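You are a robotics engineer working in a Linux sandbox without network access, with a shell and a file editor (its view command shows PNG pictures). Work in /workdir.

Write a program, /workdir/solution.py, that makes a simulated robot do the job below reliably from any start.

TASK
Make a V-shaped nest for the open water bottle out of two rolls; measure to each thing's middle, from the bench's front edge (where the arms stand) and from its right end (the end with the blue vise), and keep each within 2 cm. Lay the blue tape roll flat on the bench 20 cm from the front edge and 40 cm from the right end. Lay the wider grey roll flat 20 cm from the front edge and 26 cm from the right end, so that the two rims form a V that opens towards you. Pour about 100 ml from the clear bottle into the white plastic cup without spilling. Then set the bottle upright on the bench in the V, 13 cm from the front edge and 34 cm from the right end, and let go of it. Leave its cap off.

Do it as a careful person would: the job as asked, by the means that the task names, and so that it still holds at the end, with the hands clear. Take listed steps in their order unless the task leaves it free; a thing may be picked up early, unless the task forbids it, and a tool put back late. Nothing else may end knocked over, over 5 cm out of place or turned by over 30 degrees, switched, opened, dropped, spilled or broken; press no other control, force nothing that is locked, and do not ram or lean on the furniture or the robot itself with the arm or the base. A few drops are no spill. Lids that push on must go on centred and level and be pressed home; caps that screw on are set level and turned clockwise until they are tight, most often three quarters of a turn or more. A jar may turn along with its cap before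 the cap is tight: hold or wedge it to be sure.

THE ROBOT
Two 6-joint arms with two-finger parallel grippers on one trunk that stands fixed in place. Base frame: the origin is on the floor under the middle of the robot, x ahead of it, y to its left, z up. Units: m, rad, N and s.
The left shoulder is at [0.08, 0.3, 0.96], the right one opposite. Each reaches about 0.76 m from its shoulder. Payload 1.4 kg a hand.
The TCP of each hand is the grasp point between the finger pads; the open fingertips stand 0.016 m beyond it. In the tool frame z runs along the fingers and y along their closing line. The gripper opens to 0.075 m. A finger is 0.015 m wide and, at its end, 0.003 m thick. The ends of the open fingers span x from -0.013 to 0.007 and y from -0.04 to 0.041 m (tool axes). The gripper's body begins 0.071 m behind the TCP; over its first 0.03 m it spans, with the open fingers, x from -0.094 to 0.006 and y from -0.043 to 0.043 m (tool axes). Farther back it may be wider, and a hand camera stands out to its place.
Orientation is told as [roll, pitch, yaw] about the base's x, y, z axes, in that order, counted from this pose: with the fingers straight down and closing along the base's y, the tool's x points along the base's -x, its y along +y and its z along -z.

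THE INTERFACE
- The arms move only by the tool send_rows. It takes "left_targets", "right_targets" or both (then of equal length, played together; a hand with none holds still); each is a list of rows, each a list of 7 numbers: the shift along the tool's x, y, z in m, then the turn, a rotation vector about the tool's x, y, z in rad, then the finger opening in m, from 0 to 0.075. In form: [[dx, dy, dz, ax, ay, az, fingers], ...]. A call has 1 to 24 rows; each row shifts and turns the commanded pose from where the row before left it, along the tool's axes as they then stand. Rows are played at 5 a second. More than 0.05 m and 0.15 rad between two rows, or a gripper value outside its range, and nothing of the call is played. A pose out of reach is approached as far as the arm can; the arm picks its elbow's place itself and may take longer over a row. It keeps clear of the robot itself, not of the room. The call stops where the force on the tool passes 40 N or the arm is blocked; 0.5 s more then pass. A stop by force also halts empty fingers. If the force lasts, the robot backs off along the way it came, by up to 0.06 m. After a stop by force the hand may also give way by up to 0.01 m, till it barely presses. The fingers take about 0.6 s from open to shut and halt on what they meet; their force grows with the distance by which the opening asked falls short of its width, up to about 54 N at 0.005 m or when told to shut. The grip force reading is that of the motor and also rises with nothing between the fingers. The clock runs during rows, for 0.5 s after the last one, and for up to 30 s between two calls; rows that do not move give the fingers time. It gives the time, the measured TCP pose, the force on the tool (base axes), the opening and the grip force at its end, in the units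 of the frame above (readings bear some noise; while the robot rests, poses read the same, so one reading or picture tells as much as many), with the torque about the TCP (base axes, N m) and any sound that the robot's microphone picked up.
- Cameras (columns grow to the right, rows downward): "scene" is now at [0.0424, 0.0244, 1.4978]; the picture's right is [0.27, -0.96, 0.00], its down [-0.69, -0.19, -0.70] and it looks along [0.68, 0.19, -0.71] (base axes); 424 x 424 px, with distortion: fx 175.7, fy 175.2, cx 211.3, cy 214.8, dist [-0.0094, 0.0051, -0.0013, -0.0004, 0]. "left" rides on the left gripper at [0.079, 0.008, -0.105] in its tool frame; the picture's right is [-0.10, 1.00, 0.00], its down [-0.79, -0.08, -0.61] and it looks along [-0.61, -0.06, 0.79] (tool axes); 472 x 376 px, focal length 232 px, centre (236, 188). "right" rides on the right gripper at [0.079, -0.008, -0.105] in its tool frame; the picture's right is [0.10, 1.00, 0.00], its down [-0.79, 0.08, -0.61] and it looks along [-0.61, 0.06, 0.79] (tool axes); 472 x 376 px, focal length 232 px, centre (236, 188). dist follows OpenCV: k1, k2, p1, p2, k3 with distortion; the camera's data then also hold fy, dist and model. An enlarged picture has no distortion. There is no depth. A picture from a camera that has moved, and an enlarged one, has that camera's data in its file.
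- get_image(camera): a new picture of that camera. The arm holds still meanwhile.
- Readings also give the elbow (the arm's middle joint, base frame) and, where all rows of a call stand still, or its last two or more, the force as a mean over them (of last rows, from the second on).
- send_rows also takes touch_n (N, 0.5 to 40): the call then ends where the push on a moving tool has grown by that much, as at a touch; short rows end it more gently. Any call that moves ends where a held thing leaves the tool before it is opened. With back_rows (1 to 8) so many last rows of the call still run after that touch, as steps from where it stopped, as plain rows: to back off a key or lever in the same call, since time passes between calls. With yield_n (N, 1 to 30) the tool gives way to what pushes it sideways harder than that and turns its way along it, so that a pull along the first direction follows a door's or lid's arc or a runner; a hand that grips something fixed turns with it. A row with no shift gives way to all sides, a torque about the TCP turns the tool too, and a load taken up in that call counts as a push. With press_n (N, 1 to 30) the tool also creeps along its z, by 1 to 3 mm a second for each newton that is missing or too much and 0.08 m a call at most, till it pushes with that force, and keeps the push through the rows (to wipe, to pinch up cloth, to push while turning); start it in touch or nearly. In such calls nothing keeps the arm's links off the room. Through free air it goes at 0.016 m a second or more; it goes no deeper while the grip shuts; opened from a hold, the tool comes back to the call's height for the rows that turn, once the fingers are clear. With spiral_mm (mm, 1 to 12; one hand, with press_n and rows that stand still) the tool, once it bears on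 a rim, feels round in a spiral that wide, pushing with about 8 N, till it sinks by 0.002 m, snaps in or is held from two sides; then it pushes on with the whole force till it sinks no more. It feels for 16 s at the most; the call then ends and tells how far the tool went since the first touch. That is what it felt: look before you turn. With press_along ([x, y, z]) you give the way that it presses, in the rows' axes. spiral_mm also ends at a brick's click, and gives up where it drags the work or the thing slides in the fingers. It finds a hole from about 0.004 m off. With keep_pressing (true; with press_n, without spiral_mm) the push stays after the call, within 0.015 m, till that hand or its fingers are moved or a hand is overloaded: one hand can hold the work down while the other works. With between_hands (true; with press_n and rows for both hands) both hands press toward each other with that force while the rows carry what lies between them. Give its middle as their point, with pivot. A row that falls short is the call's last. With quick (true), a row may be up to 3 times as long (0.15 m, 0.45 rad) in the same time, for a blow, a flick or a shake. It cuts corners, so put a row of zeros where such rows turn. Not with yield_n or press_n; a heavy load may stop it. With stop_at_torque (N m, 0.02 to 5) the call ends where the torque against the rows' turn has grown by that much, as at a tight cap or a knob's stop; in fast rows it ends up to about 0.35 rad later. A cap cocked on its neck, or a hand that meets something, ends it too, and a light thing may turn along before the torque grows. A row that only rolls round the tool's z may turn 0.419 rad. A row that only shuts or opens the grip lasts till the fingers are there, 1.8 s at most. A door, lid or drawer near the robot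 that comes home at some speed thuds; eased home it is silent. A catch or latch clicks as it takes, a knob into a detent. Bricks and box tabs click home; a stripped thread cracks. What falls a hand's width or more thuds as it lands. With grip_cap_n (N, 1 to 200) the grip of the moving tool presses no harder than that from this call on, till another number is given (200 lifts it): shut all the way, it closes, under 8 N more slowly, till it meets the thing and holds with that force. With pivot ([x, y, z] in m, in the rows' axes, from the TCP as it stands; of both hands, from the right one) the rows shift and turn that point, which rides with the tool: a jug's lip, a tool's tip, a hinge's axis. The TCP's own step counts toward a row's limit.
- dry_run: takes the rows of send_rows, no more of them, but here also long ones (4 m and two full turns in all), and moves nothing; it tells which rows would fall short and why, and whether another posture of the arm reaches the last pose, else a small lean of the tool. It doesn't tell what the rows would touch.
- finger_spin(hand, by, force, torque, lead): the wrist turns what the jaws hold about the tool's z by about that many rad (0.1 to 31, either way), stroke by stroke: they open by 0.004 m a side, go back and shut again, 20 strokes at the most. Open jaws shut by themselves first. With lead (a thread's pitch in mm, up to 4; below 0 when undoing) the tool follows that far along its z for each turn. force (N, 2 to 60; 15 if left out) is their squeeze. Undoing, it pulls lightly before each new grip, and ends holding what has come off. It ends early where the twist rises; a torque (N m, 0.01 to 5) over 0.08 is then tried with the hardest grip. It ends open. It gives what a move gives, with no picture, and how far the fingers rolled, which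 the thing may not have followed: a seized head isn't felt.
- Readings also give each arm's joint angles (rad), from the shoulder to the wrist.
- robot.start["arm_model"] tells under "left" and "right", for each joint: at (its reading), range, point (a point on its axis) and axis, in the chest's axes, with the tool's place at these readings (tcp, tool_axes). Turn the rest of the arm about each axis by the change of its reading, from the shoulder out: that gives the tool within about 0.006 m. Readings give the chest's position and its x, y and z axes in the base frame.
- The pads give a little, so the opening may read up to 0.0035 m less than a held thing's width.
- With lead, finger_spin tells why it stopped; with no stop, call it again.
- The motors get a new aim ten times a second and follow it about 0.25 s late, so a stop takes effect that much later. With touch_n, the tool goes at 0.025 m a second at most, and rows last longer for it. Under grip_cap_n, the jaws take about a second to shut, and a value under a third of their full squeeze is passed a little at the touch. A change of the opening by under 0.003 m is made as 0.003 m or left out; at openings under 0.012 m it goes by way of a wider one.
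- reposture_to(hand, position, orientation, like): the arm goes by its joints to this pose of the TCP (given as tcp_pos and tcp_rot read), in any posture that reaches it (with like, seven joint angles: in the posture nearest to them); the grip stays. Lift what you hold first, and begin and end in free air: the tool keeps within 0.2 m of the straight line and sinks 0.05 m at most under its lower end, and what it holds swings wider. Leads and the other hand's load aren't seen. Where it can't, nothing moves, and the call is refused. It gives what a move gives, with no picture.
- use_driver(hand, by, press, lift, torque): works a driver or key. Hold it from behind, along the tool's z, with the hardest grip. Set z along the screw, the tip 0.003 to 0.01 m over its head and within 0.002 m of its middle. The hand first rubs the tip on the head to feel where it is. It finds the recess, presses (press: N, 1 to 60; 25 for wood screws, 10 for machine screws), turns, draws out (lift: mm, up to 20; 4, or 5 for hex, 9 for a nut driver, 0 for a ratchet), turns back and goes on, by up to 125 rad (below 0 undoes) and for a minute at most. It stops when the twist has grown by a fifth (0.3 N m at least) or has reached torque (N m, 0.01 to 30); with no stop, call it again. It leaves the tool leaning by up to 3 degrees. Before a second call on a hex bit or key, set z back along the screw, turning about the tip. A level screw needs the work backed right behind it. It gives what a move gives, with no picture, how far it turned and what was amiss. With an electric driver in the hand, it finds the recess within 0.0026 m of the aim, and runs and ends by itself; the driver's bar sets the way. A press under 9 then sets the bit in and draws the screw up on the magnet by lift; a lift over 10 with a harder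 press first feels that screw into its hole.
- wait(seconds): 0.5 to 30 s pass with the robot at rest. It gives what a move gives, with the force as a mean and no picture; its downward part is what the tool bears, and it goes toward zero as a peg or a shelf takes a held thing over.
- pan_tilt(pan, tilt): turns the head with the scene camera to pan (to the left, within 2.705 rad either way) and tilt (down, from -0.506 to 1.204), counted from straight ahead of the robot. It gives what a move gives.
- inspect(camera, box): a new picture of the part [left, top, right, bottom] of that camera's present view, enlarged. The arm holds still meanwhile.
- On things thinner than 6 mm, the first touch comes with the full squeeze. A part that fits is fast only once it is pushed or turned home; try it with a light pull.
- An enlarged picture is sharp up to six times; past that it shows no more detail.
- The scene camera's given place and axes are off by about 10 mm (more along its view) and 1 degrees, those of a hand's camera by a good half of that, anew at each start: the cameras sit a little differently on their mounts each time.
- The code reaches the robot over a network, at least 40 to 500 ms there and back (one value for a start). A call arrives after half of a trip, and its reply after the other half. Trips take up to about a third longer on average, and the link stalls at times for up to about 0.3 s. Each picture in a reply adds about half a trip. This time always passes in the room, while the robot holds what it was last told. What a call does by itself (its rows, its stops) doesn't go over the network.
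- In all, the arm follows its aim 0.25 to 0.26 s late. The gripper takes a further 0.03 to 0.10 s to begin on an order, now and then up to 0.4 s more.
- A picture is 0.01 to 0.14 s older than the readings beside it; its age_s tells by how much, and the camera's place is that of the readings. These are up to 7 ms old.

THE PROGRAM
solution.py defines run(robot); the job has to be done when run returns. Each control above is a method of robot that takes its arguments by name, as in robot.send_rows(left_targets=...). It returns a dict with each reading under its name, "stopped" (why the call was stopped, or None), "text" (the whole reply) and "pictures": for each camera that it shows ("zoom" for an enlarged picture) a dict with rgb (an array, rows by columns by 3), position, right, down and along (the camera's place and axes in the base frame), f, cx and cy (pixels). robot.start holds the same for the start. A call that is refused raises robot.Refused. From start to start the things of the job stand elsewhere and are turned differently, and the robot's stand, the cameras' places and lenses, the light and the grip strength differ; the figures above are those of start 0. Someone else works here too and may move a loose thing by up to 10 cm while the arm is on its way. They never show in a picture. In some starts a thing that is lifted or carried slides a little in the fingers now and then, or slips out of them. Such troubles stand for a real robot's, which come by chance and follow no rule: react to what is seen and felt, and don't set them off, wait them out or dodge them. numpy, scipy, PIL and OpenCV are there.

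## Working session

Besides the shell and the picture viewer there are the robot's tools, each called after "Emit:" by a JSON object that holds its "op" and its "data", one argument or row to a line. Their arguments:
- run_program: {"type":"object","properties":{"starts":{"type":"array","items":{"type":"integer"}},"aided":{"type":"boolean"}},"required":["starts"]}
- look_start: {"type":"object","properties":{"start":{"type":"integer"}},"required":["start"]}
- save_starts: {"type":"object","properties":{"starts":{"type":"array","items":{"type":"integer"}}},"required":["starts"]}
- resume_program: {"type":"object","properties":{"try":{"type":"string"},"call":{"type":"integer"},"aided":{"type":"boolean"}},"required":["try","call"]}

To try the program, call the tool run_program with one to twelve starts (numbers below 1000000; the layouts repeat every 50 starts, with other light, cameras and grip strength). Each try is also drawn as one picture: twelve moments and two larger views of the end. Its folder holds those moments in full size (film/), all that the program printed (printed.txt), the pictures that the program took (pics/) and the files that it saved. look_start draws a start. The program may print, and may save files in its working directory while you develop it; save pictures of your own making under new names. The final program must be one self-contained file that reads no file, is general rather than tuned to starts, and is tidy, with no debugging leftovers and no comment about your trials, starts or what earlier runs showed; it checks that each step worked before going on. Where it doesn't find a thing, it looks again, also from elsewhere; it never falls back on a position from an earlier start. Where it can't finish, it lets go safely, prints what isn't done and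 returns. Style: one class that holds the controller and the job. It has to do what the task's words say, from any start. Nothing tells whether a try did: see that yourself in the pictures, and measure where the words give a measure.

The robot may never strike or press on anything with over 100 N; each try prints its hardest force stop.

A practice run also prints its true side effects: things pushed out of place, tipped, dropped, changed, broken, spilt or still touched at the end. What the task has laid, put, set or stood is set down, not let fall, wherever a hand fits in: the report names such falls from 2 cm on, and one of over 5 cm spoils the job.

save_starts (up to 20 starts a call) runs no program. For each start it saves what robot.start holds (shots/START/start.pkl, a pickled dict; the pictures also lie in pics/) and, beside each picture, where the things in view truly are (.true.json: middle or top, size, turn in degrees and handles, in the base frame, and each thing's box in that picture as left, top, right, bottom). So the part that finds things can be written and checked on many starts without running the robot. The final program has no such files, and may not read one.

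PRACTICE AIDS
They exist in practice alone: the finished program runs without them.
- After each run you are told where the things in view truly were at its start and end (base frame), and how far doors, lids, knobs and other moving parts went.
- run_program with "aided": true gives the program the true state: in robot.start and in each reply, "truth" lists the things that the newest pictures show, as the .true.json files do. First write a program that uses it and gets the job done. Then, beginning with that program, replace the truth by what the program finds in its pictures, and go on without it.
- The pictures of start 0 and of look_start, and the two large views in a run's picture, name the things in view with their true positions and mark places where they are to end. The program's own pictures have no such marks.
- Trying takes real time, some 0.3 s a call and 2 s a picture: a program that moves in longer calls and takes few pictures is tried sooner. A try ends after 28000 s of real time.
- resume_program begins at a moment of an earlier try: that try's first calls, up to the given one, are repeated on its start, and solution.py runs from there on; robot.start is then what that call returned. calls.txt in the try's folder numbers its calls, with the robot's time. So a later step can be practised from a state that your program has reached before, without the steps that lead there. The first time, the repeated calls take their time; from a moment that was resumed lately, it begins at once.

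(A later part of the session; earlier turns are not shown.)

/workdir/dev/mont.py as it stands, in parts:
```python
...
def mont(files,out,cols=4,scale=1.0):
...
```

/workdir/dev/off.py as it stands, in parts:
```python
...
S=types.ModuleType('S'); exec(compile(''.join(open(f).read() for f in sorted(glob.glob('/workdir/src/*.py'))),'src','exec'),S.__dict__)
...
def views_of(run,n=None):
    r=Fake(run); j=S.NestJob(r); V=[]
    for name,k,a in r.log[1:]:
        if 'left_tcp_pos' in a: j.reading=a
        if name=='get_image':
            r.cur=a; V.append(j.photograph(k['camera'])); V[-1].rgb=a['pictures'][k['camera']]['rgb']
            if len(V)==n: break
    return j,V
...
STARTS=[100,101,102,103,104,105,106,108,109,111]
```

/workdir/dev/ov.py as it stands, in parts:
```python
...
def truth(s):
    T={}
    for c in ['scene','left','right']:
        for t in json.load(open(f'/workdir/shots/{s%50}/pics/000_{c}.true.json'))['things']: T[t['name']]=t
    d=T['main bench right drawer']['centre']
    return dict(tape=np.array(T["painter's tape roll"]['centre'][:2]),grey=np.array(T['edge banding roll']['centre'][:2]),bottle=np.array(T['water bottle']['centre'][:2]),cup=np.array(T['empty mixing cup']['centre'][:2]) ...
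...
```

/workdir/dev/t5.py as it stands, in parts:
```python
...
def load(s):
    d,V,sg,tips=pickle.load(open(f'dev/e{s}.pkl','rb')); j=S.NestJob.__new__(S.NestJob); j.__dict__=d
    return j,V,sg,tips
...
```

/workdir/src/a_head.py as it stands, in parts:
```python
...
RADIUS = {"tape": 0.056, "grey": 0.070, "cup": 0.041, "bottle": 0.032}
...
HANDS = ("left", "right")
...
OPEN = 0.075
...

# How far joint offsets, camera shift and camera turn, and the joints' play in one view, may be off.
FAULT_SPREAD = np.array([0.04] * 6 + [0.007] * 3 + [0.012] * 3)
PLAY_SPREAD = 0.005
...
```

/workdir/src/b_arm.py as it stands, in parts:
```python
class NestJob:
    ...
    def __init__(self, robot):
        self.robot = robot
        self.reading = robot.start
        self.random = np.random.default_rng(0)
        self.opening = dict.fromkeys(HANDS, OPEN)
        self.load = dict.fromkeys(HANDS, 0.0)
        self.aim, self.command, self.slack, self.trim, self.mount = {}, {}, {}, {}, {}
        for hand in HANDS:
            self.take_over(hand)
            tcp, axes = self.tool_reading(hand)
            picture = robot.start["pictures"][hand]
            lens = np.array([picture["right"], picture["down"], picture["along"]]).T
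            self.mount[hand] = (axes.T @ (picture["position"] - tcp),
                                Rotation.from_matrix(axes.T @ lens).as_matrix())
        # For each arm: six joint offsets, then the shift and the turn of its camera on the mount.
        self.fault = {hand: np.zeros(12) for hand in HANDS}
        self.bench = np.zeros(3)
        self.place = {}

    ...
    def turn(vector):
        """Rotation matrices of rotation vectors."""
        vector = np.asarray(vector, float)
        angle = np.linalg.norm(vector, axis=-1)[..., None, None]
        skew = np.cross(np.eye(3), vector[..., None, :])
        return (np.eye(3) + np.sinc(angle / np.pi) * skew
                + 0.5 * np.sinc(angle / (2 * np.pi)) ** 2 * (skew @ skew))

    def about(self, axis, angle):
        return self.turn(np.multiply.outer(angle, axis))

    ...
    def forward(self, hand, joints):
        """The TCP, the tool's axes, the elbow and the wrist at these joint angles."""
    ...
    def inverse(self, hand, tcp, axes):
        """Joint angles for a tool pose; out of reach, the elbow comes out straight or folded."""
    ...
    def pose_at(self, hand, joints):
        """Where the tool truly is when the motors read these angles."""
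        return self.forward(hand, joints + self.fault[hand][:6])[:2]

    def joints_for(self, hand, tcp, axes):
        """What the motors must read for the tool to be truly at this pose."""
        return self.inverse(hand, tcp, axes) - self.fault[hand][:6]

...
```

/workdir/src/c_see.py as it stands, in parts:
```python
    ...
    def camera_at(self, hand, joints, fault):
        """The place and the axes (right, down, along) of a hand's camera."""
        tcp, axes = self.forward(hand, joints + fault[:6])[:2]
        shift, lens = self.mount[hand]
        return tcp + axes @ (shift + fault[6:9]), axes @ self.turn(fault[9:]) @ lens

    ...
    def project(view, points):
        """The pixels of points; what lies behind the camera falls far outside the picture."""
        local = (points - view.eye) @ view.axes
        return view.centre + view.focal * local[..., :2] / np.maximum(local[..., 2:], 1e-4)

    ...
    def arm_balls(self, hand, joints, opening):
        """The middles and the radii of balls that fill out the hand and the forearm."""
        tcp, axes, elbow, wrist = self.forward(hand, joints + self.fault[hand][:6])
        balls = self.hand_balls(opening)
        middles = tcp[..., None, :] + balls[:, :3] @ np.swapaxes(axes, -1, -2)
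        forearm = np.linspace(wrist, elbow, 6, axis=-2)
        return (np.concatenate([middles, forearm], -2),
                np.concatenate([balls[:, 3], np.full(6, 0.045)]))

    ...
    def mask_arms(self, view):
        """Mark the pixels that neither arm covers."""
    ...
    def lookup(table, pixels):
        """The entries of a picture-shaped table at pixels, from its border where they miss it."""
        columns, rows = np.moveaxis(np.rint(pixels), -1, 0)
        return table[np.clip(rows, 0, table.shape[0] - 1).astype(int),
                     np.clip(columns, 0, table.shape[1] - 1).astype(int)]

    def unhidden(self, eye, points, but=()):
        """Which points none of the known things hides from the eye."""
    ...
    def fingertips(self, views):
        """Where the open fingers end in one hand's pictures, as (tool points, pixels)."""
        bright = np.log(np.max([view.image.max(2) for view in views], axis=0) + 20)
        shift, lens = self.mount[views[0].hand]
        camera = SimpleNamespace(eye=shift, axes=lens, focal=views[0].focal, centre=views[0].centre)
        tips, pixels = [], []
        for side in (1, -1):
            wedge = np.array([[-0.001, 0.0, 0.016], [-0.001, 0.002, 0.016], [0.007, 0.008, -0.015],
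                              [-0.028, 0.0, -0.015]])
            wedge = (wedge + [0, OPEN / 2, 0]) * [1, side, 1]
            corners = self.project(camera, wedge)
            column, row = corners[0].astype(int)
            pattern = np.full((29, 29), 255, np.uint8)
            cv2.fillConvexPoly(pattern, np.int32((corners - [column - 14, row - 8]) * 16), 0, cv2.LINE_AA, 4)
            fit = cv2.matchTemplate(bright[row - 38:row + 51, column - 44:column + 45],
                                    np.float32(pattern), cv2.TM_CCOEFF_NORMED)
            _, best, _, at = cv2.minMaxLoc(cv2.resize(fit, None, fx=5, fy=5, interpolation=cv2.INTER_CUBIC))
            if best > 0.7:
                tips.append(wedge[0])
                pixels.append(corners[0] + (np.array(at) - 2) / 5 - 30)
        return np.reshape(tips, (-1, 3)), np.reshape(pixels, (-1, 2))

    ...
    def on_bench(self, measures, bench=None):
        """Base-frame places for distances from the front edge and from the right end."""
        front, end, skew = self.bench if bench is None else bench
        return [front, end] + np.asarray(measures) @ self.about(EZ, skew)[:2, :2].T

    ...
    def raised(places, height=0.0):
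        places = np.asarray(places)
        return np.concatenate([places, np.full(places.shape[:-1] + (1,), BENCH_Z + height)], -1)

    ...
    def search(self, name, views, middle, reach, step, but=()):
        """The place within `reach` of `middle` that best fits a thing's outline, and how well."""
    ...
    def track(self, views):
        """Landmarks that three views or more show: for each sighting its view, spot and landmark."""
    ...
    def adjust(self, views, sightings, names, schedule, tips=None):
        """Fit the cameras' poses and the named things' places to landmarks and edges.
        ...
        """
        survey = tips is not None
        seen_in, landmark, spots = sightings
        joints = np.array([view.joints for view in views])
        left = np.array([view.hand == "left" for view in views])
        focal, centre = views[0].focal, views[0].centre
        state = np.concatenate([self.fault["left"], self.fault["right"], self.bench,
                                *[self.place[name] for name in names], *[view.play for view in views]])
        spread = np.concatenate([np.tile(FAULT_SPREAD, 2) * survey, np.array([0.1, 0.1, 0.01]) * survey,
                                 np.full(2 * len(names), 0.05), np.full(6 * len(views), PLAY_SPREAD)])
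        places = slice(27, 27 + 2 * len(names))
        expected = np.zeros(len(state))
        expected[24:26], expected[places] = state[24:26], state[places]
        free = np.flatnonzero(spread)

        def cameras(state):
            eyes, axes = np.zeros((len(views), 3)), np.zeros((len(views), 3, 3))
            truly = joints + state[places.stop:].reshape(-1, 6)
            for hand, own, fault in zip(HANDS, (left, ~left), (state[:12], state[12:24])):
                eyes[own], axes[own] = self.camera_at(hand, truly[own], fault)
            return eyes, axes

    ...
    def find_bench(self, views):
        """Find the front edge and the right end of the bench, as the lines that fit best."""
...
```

```bash
cd /workdir; python - <<'EOF'
import re
p='src/a_head.py'; s=open(p).read()
s=s.replace('''# How far joint offsets, camera shift and camera turn, and the joints' play in one view, may be off.
FAULT_SPREAD = np.array([0.04] * 6 + [0.007] * 3 + [0.012] * 3)''','''# An arm's faults, and how large they may be: joint offsets, its camera's shift and turn, its shift.
FAULT_SPREAD = np.array([0.01] * 3 + [0.04] * 3 + [0.007] * 3 + [0.01] * 3 + [0.012, 0.005, 0.005])''')
s=s.replace('''        # For each arm: six joint offsets, then the shift and the turn of its camera on the mount.
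        self.fault = {hand: np.zeros(12) for hand in HANDS}''','')
open(p,'w').write(s)
p='src/b_arm.py'; s=open(p).read()
s=s.replace('''        # For each arm: six joint offsets, then the shift and the turn of its camera on the mount.
        self.fault = {hand: np.zeros(12) for hand in HANDS}''','''        self.fault = {hand: np.zeros(15) for hand in HANDS}''')
s=s.replace('''        return self.forward(hand, joints + self.fault[hand][:6])[:2]''','''        tcp, axes = self.forward(hand, joints + self.fault[hand][:6])[:2]
        return tcp + self.fault[hand][12:], axes''')
s=s.replace('''self.inverse(hand, tcp, axes) - self.fault[hand][:6]''','''self.inverse(hand, tcp - self.fault[hand][12:], axes) - self.fault[hand][:6]''')
open(p,'w').write(s)
p='src/c_see.py'; s=open(p).read()
s=s.replace('''return tcp + axes @ (shift + fault[6:9]), axes @ self.turn(fault[9:]) @ lens''','''return tcp + fault[12:] + axes @ (shift + fault[6:9]), axes @ self.turn(fault[9:12]) @ lens''')
s=s.replace('''return (np.concatenate([middles, forearm], -2),''','''return (np.concatenate([middles, forearm], -2) + self.fault[hand][12:],''')
s=s.replace('''tips.append(wedge[0])''','''tips.append([0.003, side * OPEN / 2, 0.018])''')
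s=s.replace('slice(27, 27 + 2','slice(33, 33 + 2').replace('24:26','30:32').replace('24:27','30:33').replace('state[:12]','state[:15]').replace('state[12:24]','state[15:30]').replace('fault[9:])','fault[9:12])')
s=s.replace('''np.array([0.1, 0.1, 0.01])''','''np.array([0.1, 0.1, 0.01])''')
open(p,'w').write(s)
EOF
cat > dev/t1.py <<'EOF'
from off import *
E=[]
for s in STARTS:
    t=time.time(); j,V=views_of(f'runs/010_start{s}'); T=truth(s); T['corner']=T['corner']-[.004,0]
    tips={h:j.fingertips([v for v in V if v.hand==h][:3]) for h in S.HANDS}
    sg=j.track(V)
    e=j.adjust(V,sg,(),[(max(.7,20*.55**i),0) for i in range(10)],tips)
    for v in V: j.mask_arms(v)
    j.find_bench(V); o=[]
    for n in S.THINGS:
        p,sc=j.search(n,V[2:8]+V[-4:-2],j.on_bench((.17,.42)),(.16,.4),.007); o.append(round(float(sc),2)); j.place[n]=p
    e=j.adjust(V,sg,S.THINGS,[(.7,r) for r in (6,5,4,3,3,2,2)],tips)
    err=np.array([j.place[n]-T[n] for n in S.THINGS]+[j.bench[:2]-T['corner']]); Rm=j.about(S.EZ,j.bench[2])[:2,:2]
    eb=np.array([(j.place[n]-j.bench[:2])@Rm-(T[n]-T['corner']) for n in S.THINGS])
    print(s,o,'t',round(time.time()-t,1),np.median(e).round(2),'abs',(err*1e3).round().ravel(),np.degrees(j.bench[2]).round(2),'bench',(eb*1e3).round(1).ravel(),np.degrees(np.std([v.play for v in V],0)).round(2)); E.append(eb.ravel())
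    pickle.dump((j.__dict__|{'robot':None},V,sg,tips),open(f'dev/e{s}.pkl','wb'))
print(np.mean(E,0)*1e3,np.std(E,0)*1e3)
EOF
python dev/t1.py; rm dev/s1*.pkl
```

```text
100 [0.74, 0.78, 0.51, 0.66] t 7.2 0.28 abs [-1.  3. -0.  0.  1.  1. -0.  1.  0.  0.] 0.16 bench [ 0.7  1.9  0.2 -0.7  2.4  0.   0.8  0.7] [0.25 0.19 0.19 0.11 0.23 0.12]
101 [0.58, 0.7, 0.53, 0.67] t 7.5 0.27 abs [3. 3. 6. 2. 6. 5. 5. 3. 6. 3.] 0.21 bench [-0.2 -0.2  0.2 -1.6  2.3  1.1  0.9  0.2] [0.29 0.2  0.28 0.16 0.32 0.1 ]
102 [0.71, 0.7, 0.59, 0.64] t 9.2 0.27 abs [2. 7. 4. 4. 4. 7. 2. 6. 5. 5.] 0.3 bench [ 0.6  0.3  0.1 -2.1  1.8  0.8  0.6  0.4] [0.29 0.21 0.26 0.18 0.33 0.15]
103 [0.69, 0.75, 0.54, 0.57] t 11.2 0.28 abs [11. -2.  8. -5. 12. -4.  9. -3.  8. -2.] -0.2 bench [ 0.7  1.1 -0.  -2.   2.7 -0.8  0.3 -0.8] [0.24 0.17 0.21 0.17 0.22 0.1 ]
104 [0.66, 0.75, 0.58, 0.65] t 8.1 0.26 abs [-1. -2. -4. -5.  1. -3. -1. -1. -5. -3.] -0.32 bench [ 0.9  2.1  0.7 -1.4  3.2  1.1  0.8  1.9] [0.21 0.27 0.21 0.11 0.17 0.17]
105 [0.65, 0.77, 0.53, 0.68] t 7.3 0.29 abs [3. 3. 3. 0. 5. 1. 4. 1. 3. 2.] 0.05 bench [ 0.5  1.   0.  -2.   2.3 -0.6  0.7 -0.5] [0.23 0.21 0.22 0.18 0.2  0.08]
106 [0.55, 0.68, 0.51, 0.64] t 8.2 0.25 abs [ 2.  0.  3. -0.  5.  1.  3.  1.  3.  1.] 0.1 bench [-0.7 -0.6  0.1 -1.2  2.5  0.1  0.6 -0.3] [0.26 0.17 0.16 0.11 0.28 0.08]
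108 [0.76, 0.78, 0.62, 0.71] t 10.0 0.29 abs [13.  7. 16.  4. 17.  7. 14.  4. 17.  5.] 0.43 bench [ 0.9  0.7  0.3 -1.9  3.8  0.3  0.6 -0.9] [0.23 0.22 0.22 0.12 0.21 0.12]
109 [0.56, 0.69, 0.56, 0.66] t 9.4 0.26 abs [ 1. -1.  2. -2.  4. -0.  3. -1.  1. -1.] -0.07 bench [-0.5 -0.1  0.3 -1.3  2.4  0.6  0.7  0.5] [0.28 0.18 0.24 0.17 0.27 0.09]
111 [0.81, 0.83, 0.64, 0.7] t 7.8 0.28 abs [7. 8. 7. 5. 9. 7. 7. 6. 7. 7.] 0.16 bench [ 0.8  0.5  0.4 -1.9  2.9  0.2  0.4 -0.5] [0.26 0.21 0.24 0.15 0.28 0.1 ]
[ 0.368  0.664  0.244 -1.6    2.625  0.275  0.641  0.048] [0.587 0.839 0.206 0.409 0.532 0.624 0.179 0.798]
```

```bash
cd /workdir; cat > dev/t10.py <<'EOF'
from t5 import *
from scipy import ndimage
out=[]
for s in STARTS:
    j,V,sg,tips=load(s)
    g=np.stack(np.meshgrid(np.arange(-.02,.5,.004),np.arange(-.02,1.0,.004),indexing='ij'),-1); P=j.raised(j.on_bench(g))
    votes=0; seenc=0; rs=[]
    for v in V:
        px=j.project(v,P); seen=j.lookup(v.free,px)&j.unhidden(v.eye,P)&(g>0.004).all(-1)
        if seen.sum()<1000: continue
        im=np.log(cv2.remap(v.image,np.float32(px),None,cv2.INTER_LINEAR)+20)
        sl=np.sqrt((cv2.Sobel(im,-1,1,0)**2+cv2.Sobel(im,-1,0,1)**2).sum(2))/8
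        ray=v.eye-P; steep=ray[...,2]/np.linalg.norm(ray,axis=-1)**2/232*232
        plain=seen&(sl<.035)
        ch=im[...,[0,2]]-im[...,1:2]; ch=ch-np.median(ch[plain],axis=0)
        plain&=np.linalg.norm(ch,axis=-1)<.12
        plain=ndimage.binary_opening(plain,iterations=1)
        lab,n=ndimage.label(plain); c=np.bincount(lab.ravel()); c[0]=0
        plain=c[lab]>800
        votes=votes+plain; seenc=seenc+seen
    im=np.zeros(g.shape[:2]+(3,),np.uint8); im[...,1]=np.clip(votes*60,0,255); im[...,2]=np.where(votes==0,np.clip(seenc*25,0,255),0); im[...,0]=(votes==1)*200
    out.append(cv2.resize(im[::-1,::-1],None,fx=2,fy=2,interpolation=0))
    if s in(100,111):
        v=V[6]; out.append(cv2.resize(cv2.remap(v.rgb,np.float32(j.project(v,P)),None,cv2.INTER_LINEAR)[::-1,::-1],None,fx=2,fy=2))
mont(out,'pics/a.png',3)
EOF
python dev/t10.py
```

```text
(no output)
```

View /workdir/pics/a.png

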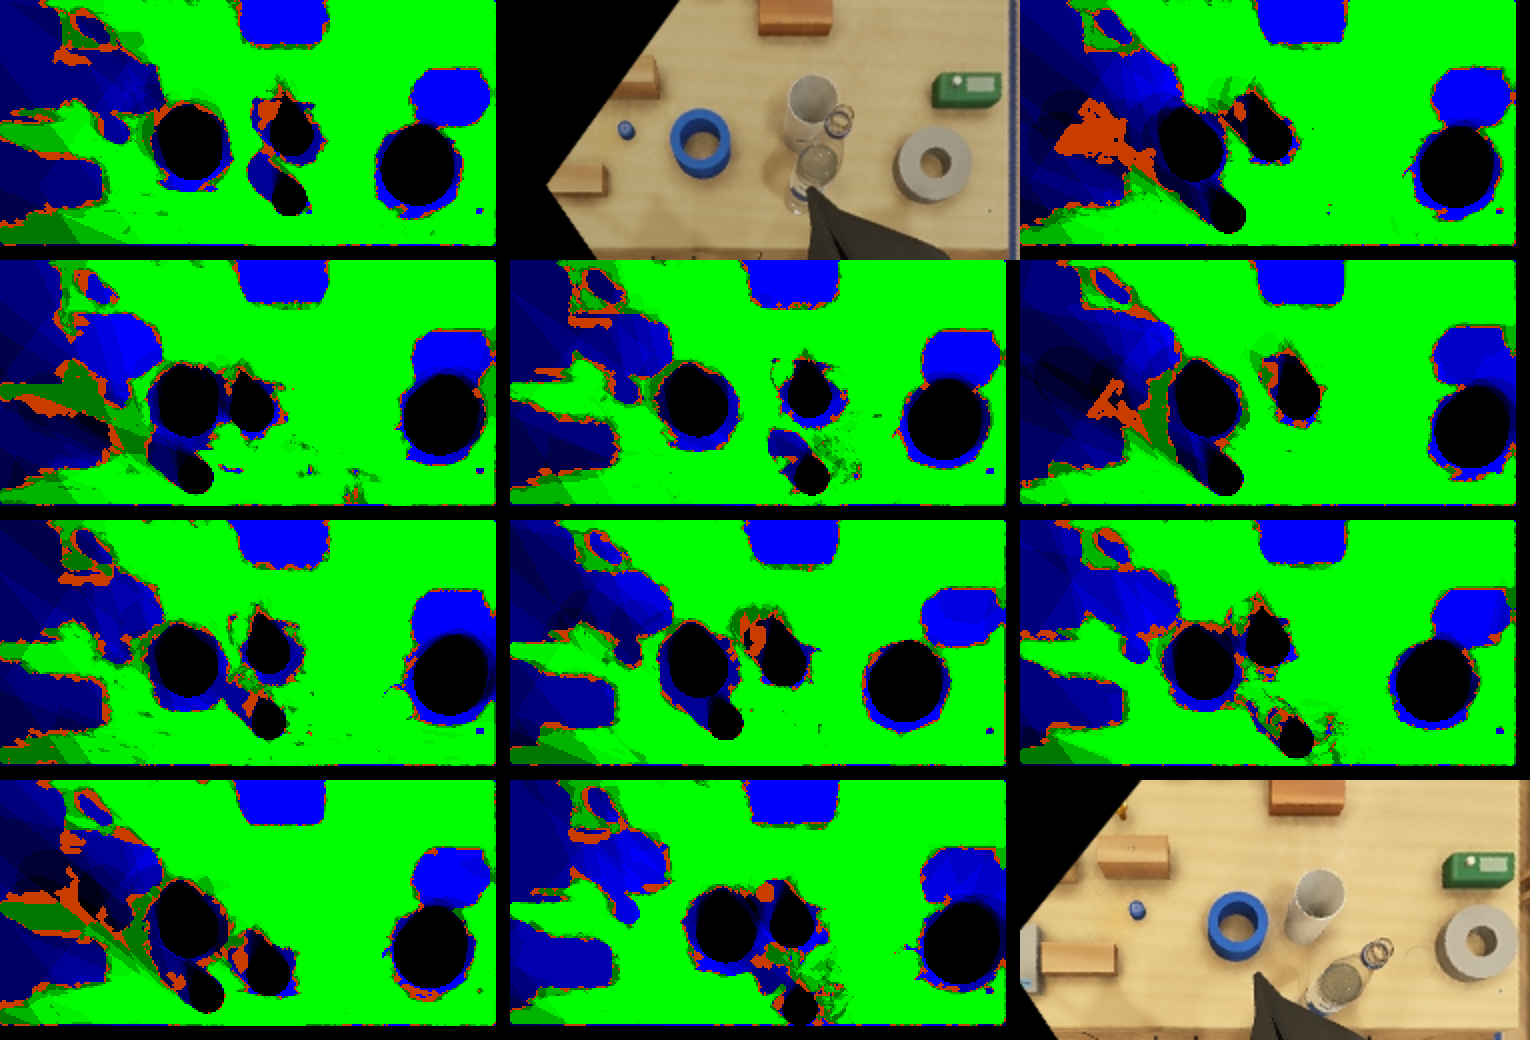

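```bash
cd /workdir; cat > dev/t10.py <<'EOF'
from t5 import *
from scipy import ndimage
out=[]
for s in STARTS:
    j,V,sg,tips=load(s)
    g=np.stack(np.meshgrid(np.arange(-.02,.5,.004),np.arange(-.02,1.0,.004),indexing='ij'),-1); B=j.on_bench(g); P=j.raised(B)
    votes=0; seenc=0; rs=[]
    for v in V:
        px=j.project(v,P); seen=j.lookup(v.free,px)&j.unhidden(v.eye,P)&(g>0.004).all(-1)
        if seen.sum()<1000: continue
        im=np.log(cv2.remap(v.image,np.float32(px),None,cv2.INTER_LINEAR)+20)
        sharp=np.sqrt((cv2.Laplacian(cv2.GaussianBlur(im,(0,0),.8),-1)**2).sum(2))
        plain=seen&(ndimage.maximum_filter(sharp,2)<.025)
        ch=im[...,[0,2]]-im[...,1:2]; ch=ch-np.median(ch[plain],axis=0)
        plain&=np.linalg.norm(ch,axis=-1)<.25
        plain=ndimage.binary_opening(plain,iterations=2)
        lab,n=ndimage.label(plain); c=np.bincount(lab.ravel()); c[0]=0
        plain=c[lab]>800
        votes=votes+plain; seenc=seenc+seen
    occ=(votes==0)&(g>0.02).all(-1)
    for n in S.THINGS: occ&=np.linalg.norm(B-j.place[n],axis=-1)>S.RADIUS[n]+.025
    occ=ndimage.binary_opening(occ,np.ones((7,7)))
    im=np.zeros(g.shape[:2]+(3,),np.uint8); im[...,1]=np.clip(votes*60,0,255); im[...,2]=occ*255; im[...,0]=(votes==1)*200
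    for u0,u1,v0,v1 in((.293,.343,.695,.825),(.1,.157,.8,.94),(.212,.244,.744,.776),(.27,.325,.027,.16)):
        cv2.rectangle(im,(int((v0+.02)/.004),int((u0+.024)/.004)),(int((v1+.02)/.004),int((u1+.024)/.004)),(255,255,255),1)
    out.append(cv2.resize(im[::-1,::-1],None,fx=2,fy=2,interpolation=0))
mont(out,'pics/a.png',3)
EOF
python dev/t10.py
```

```text
(no output)
```

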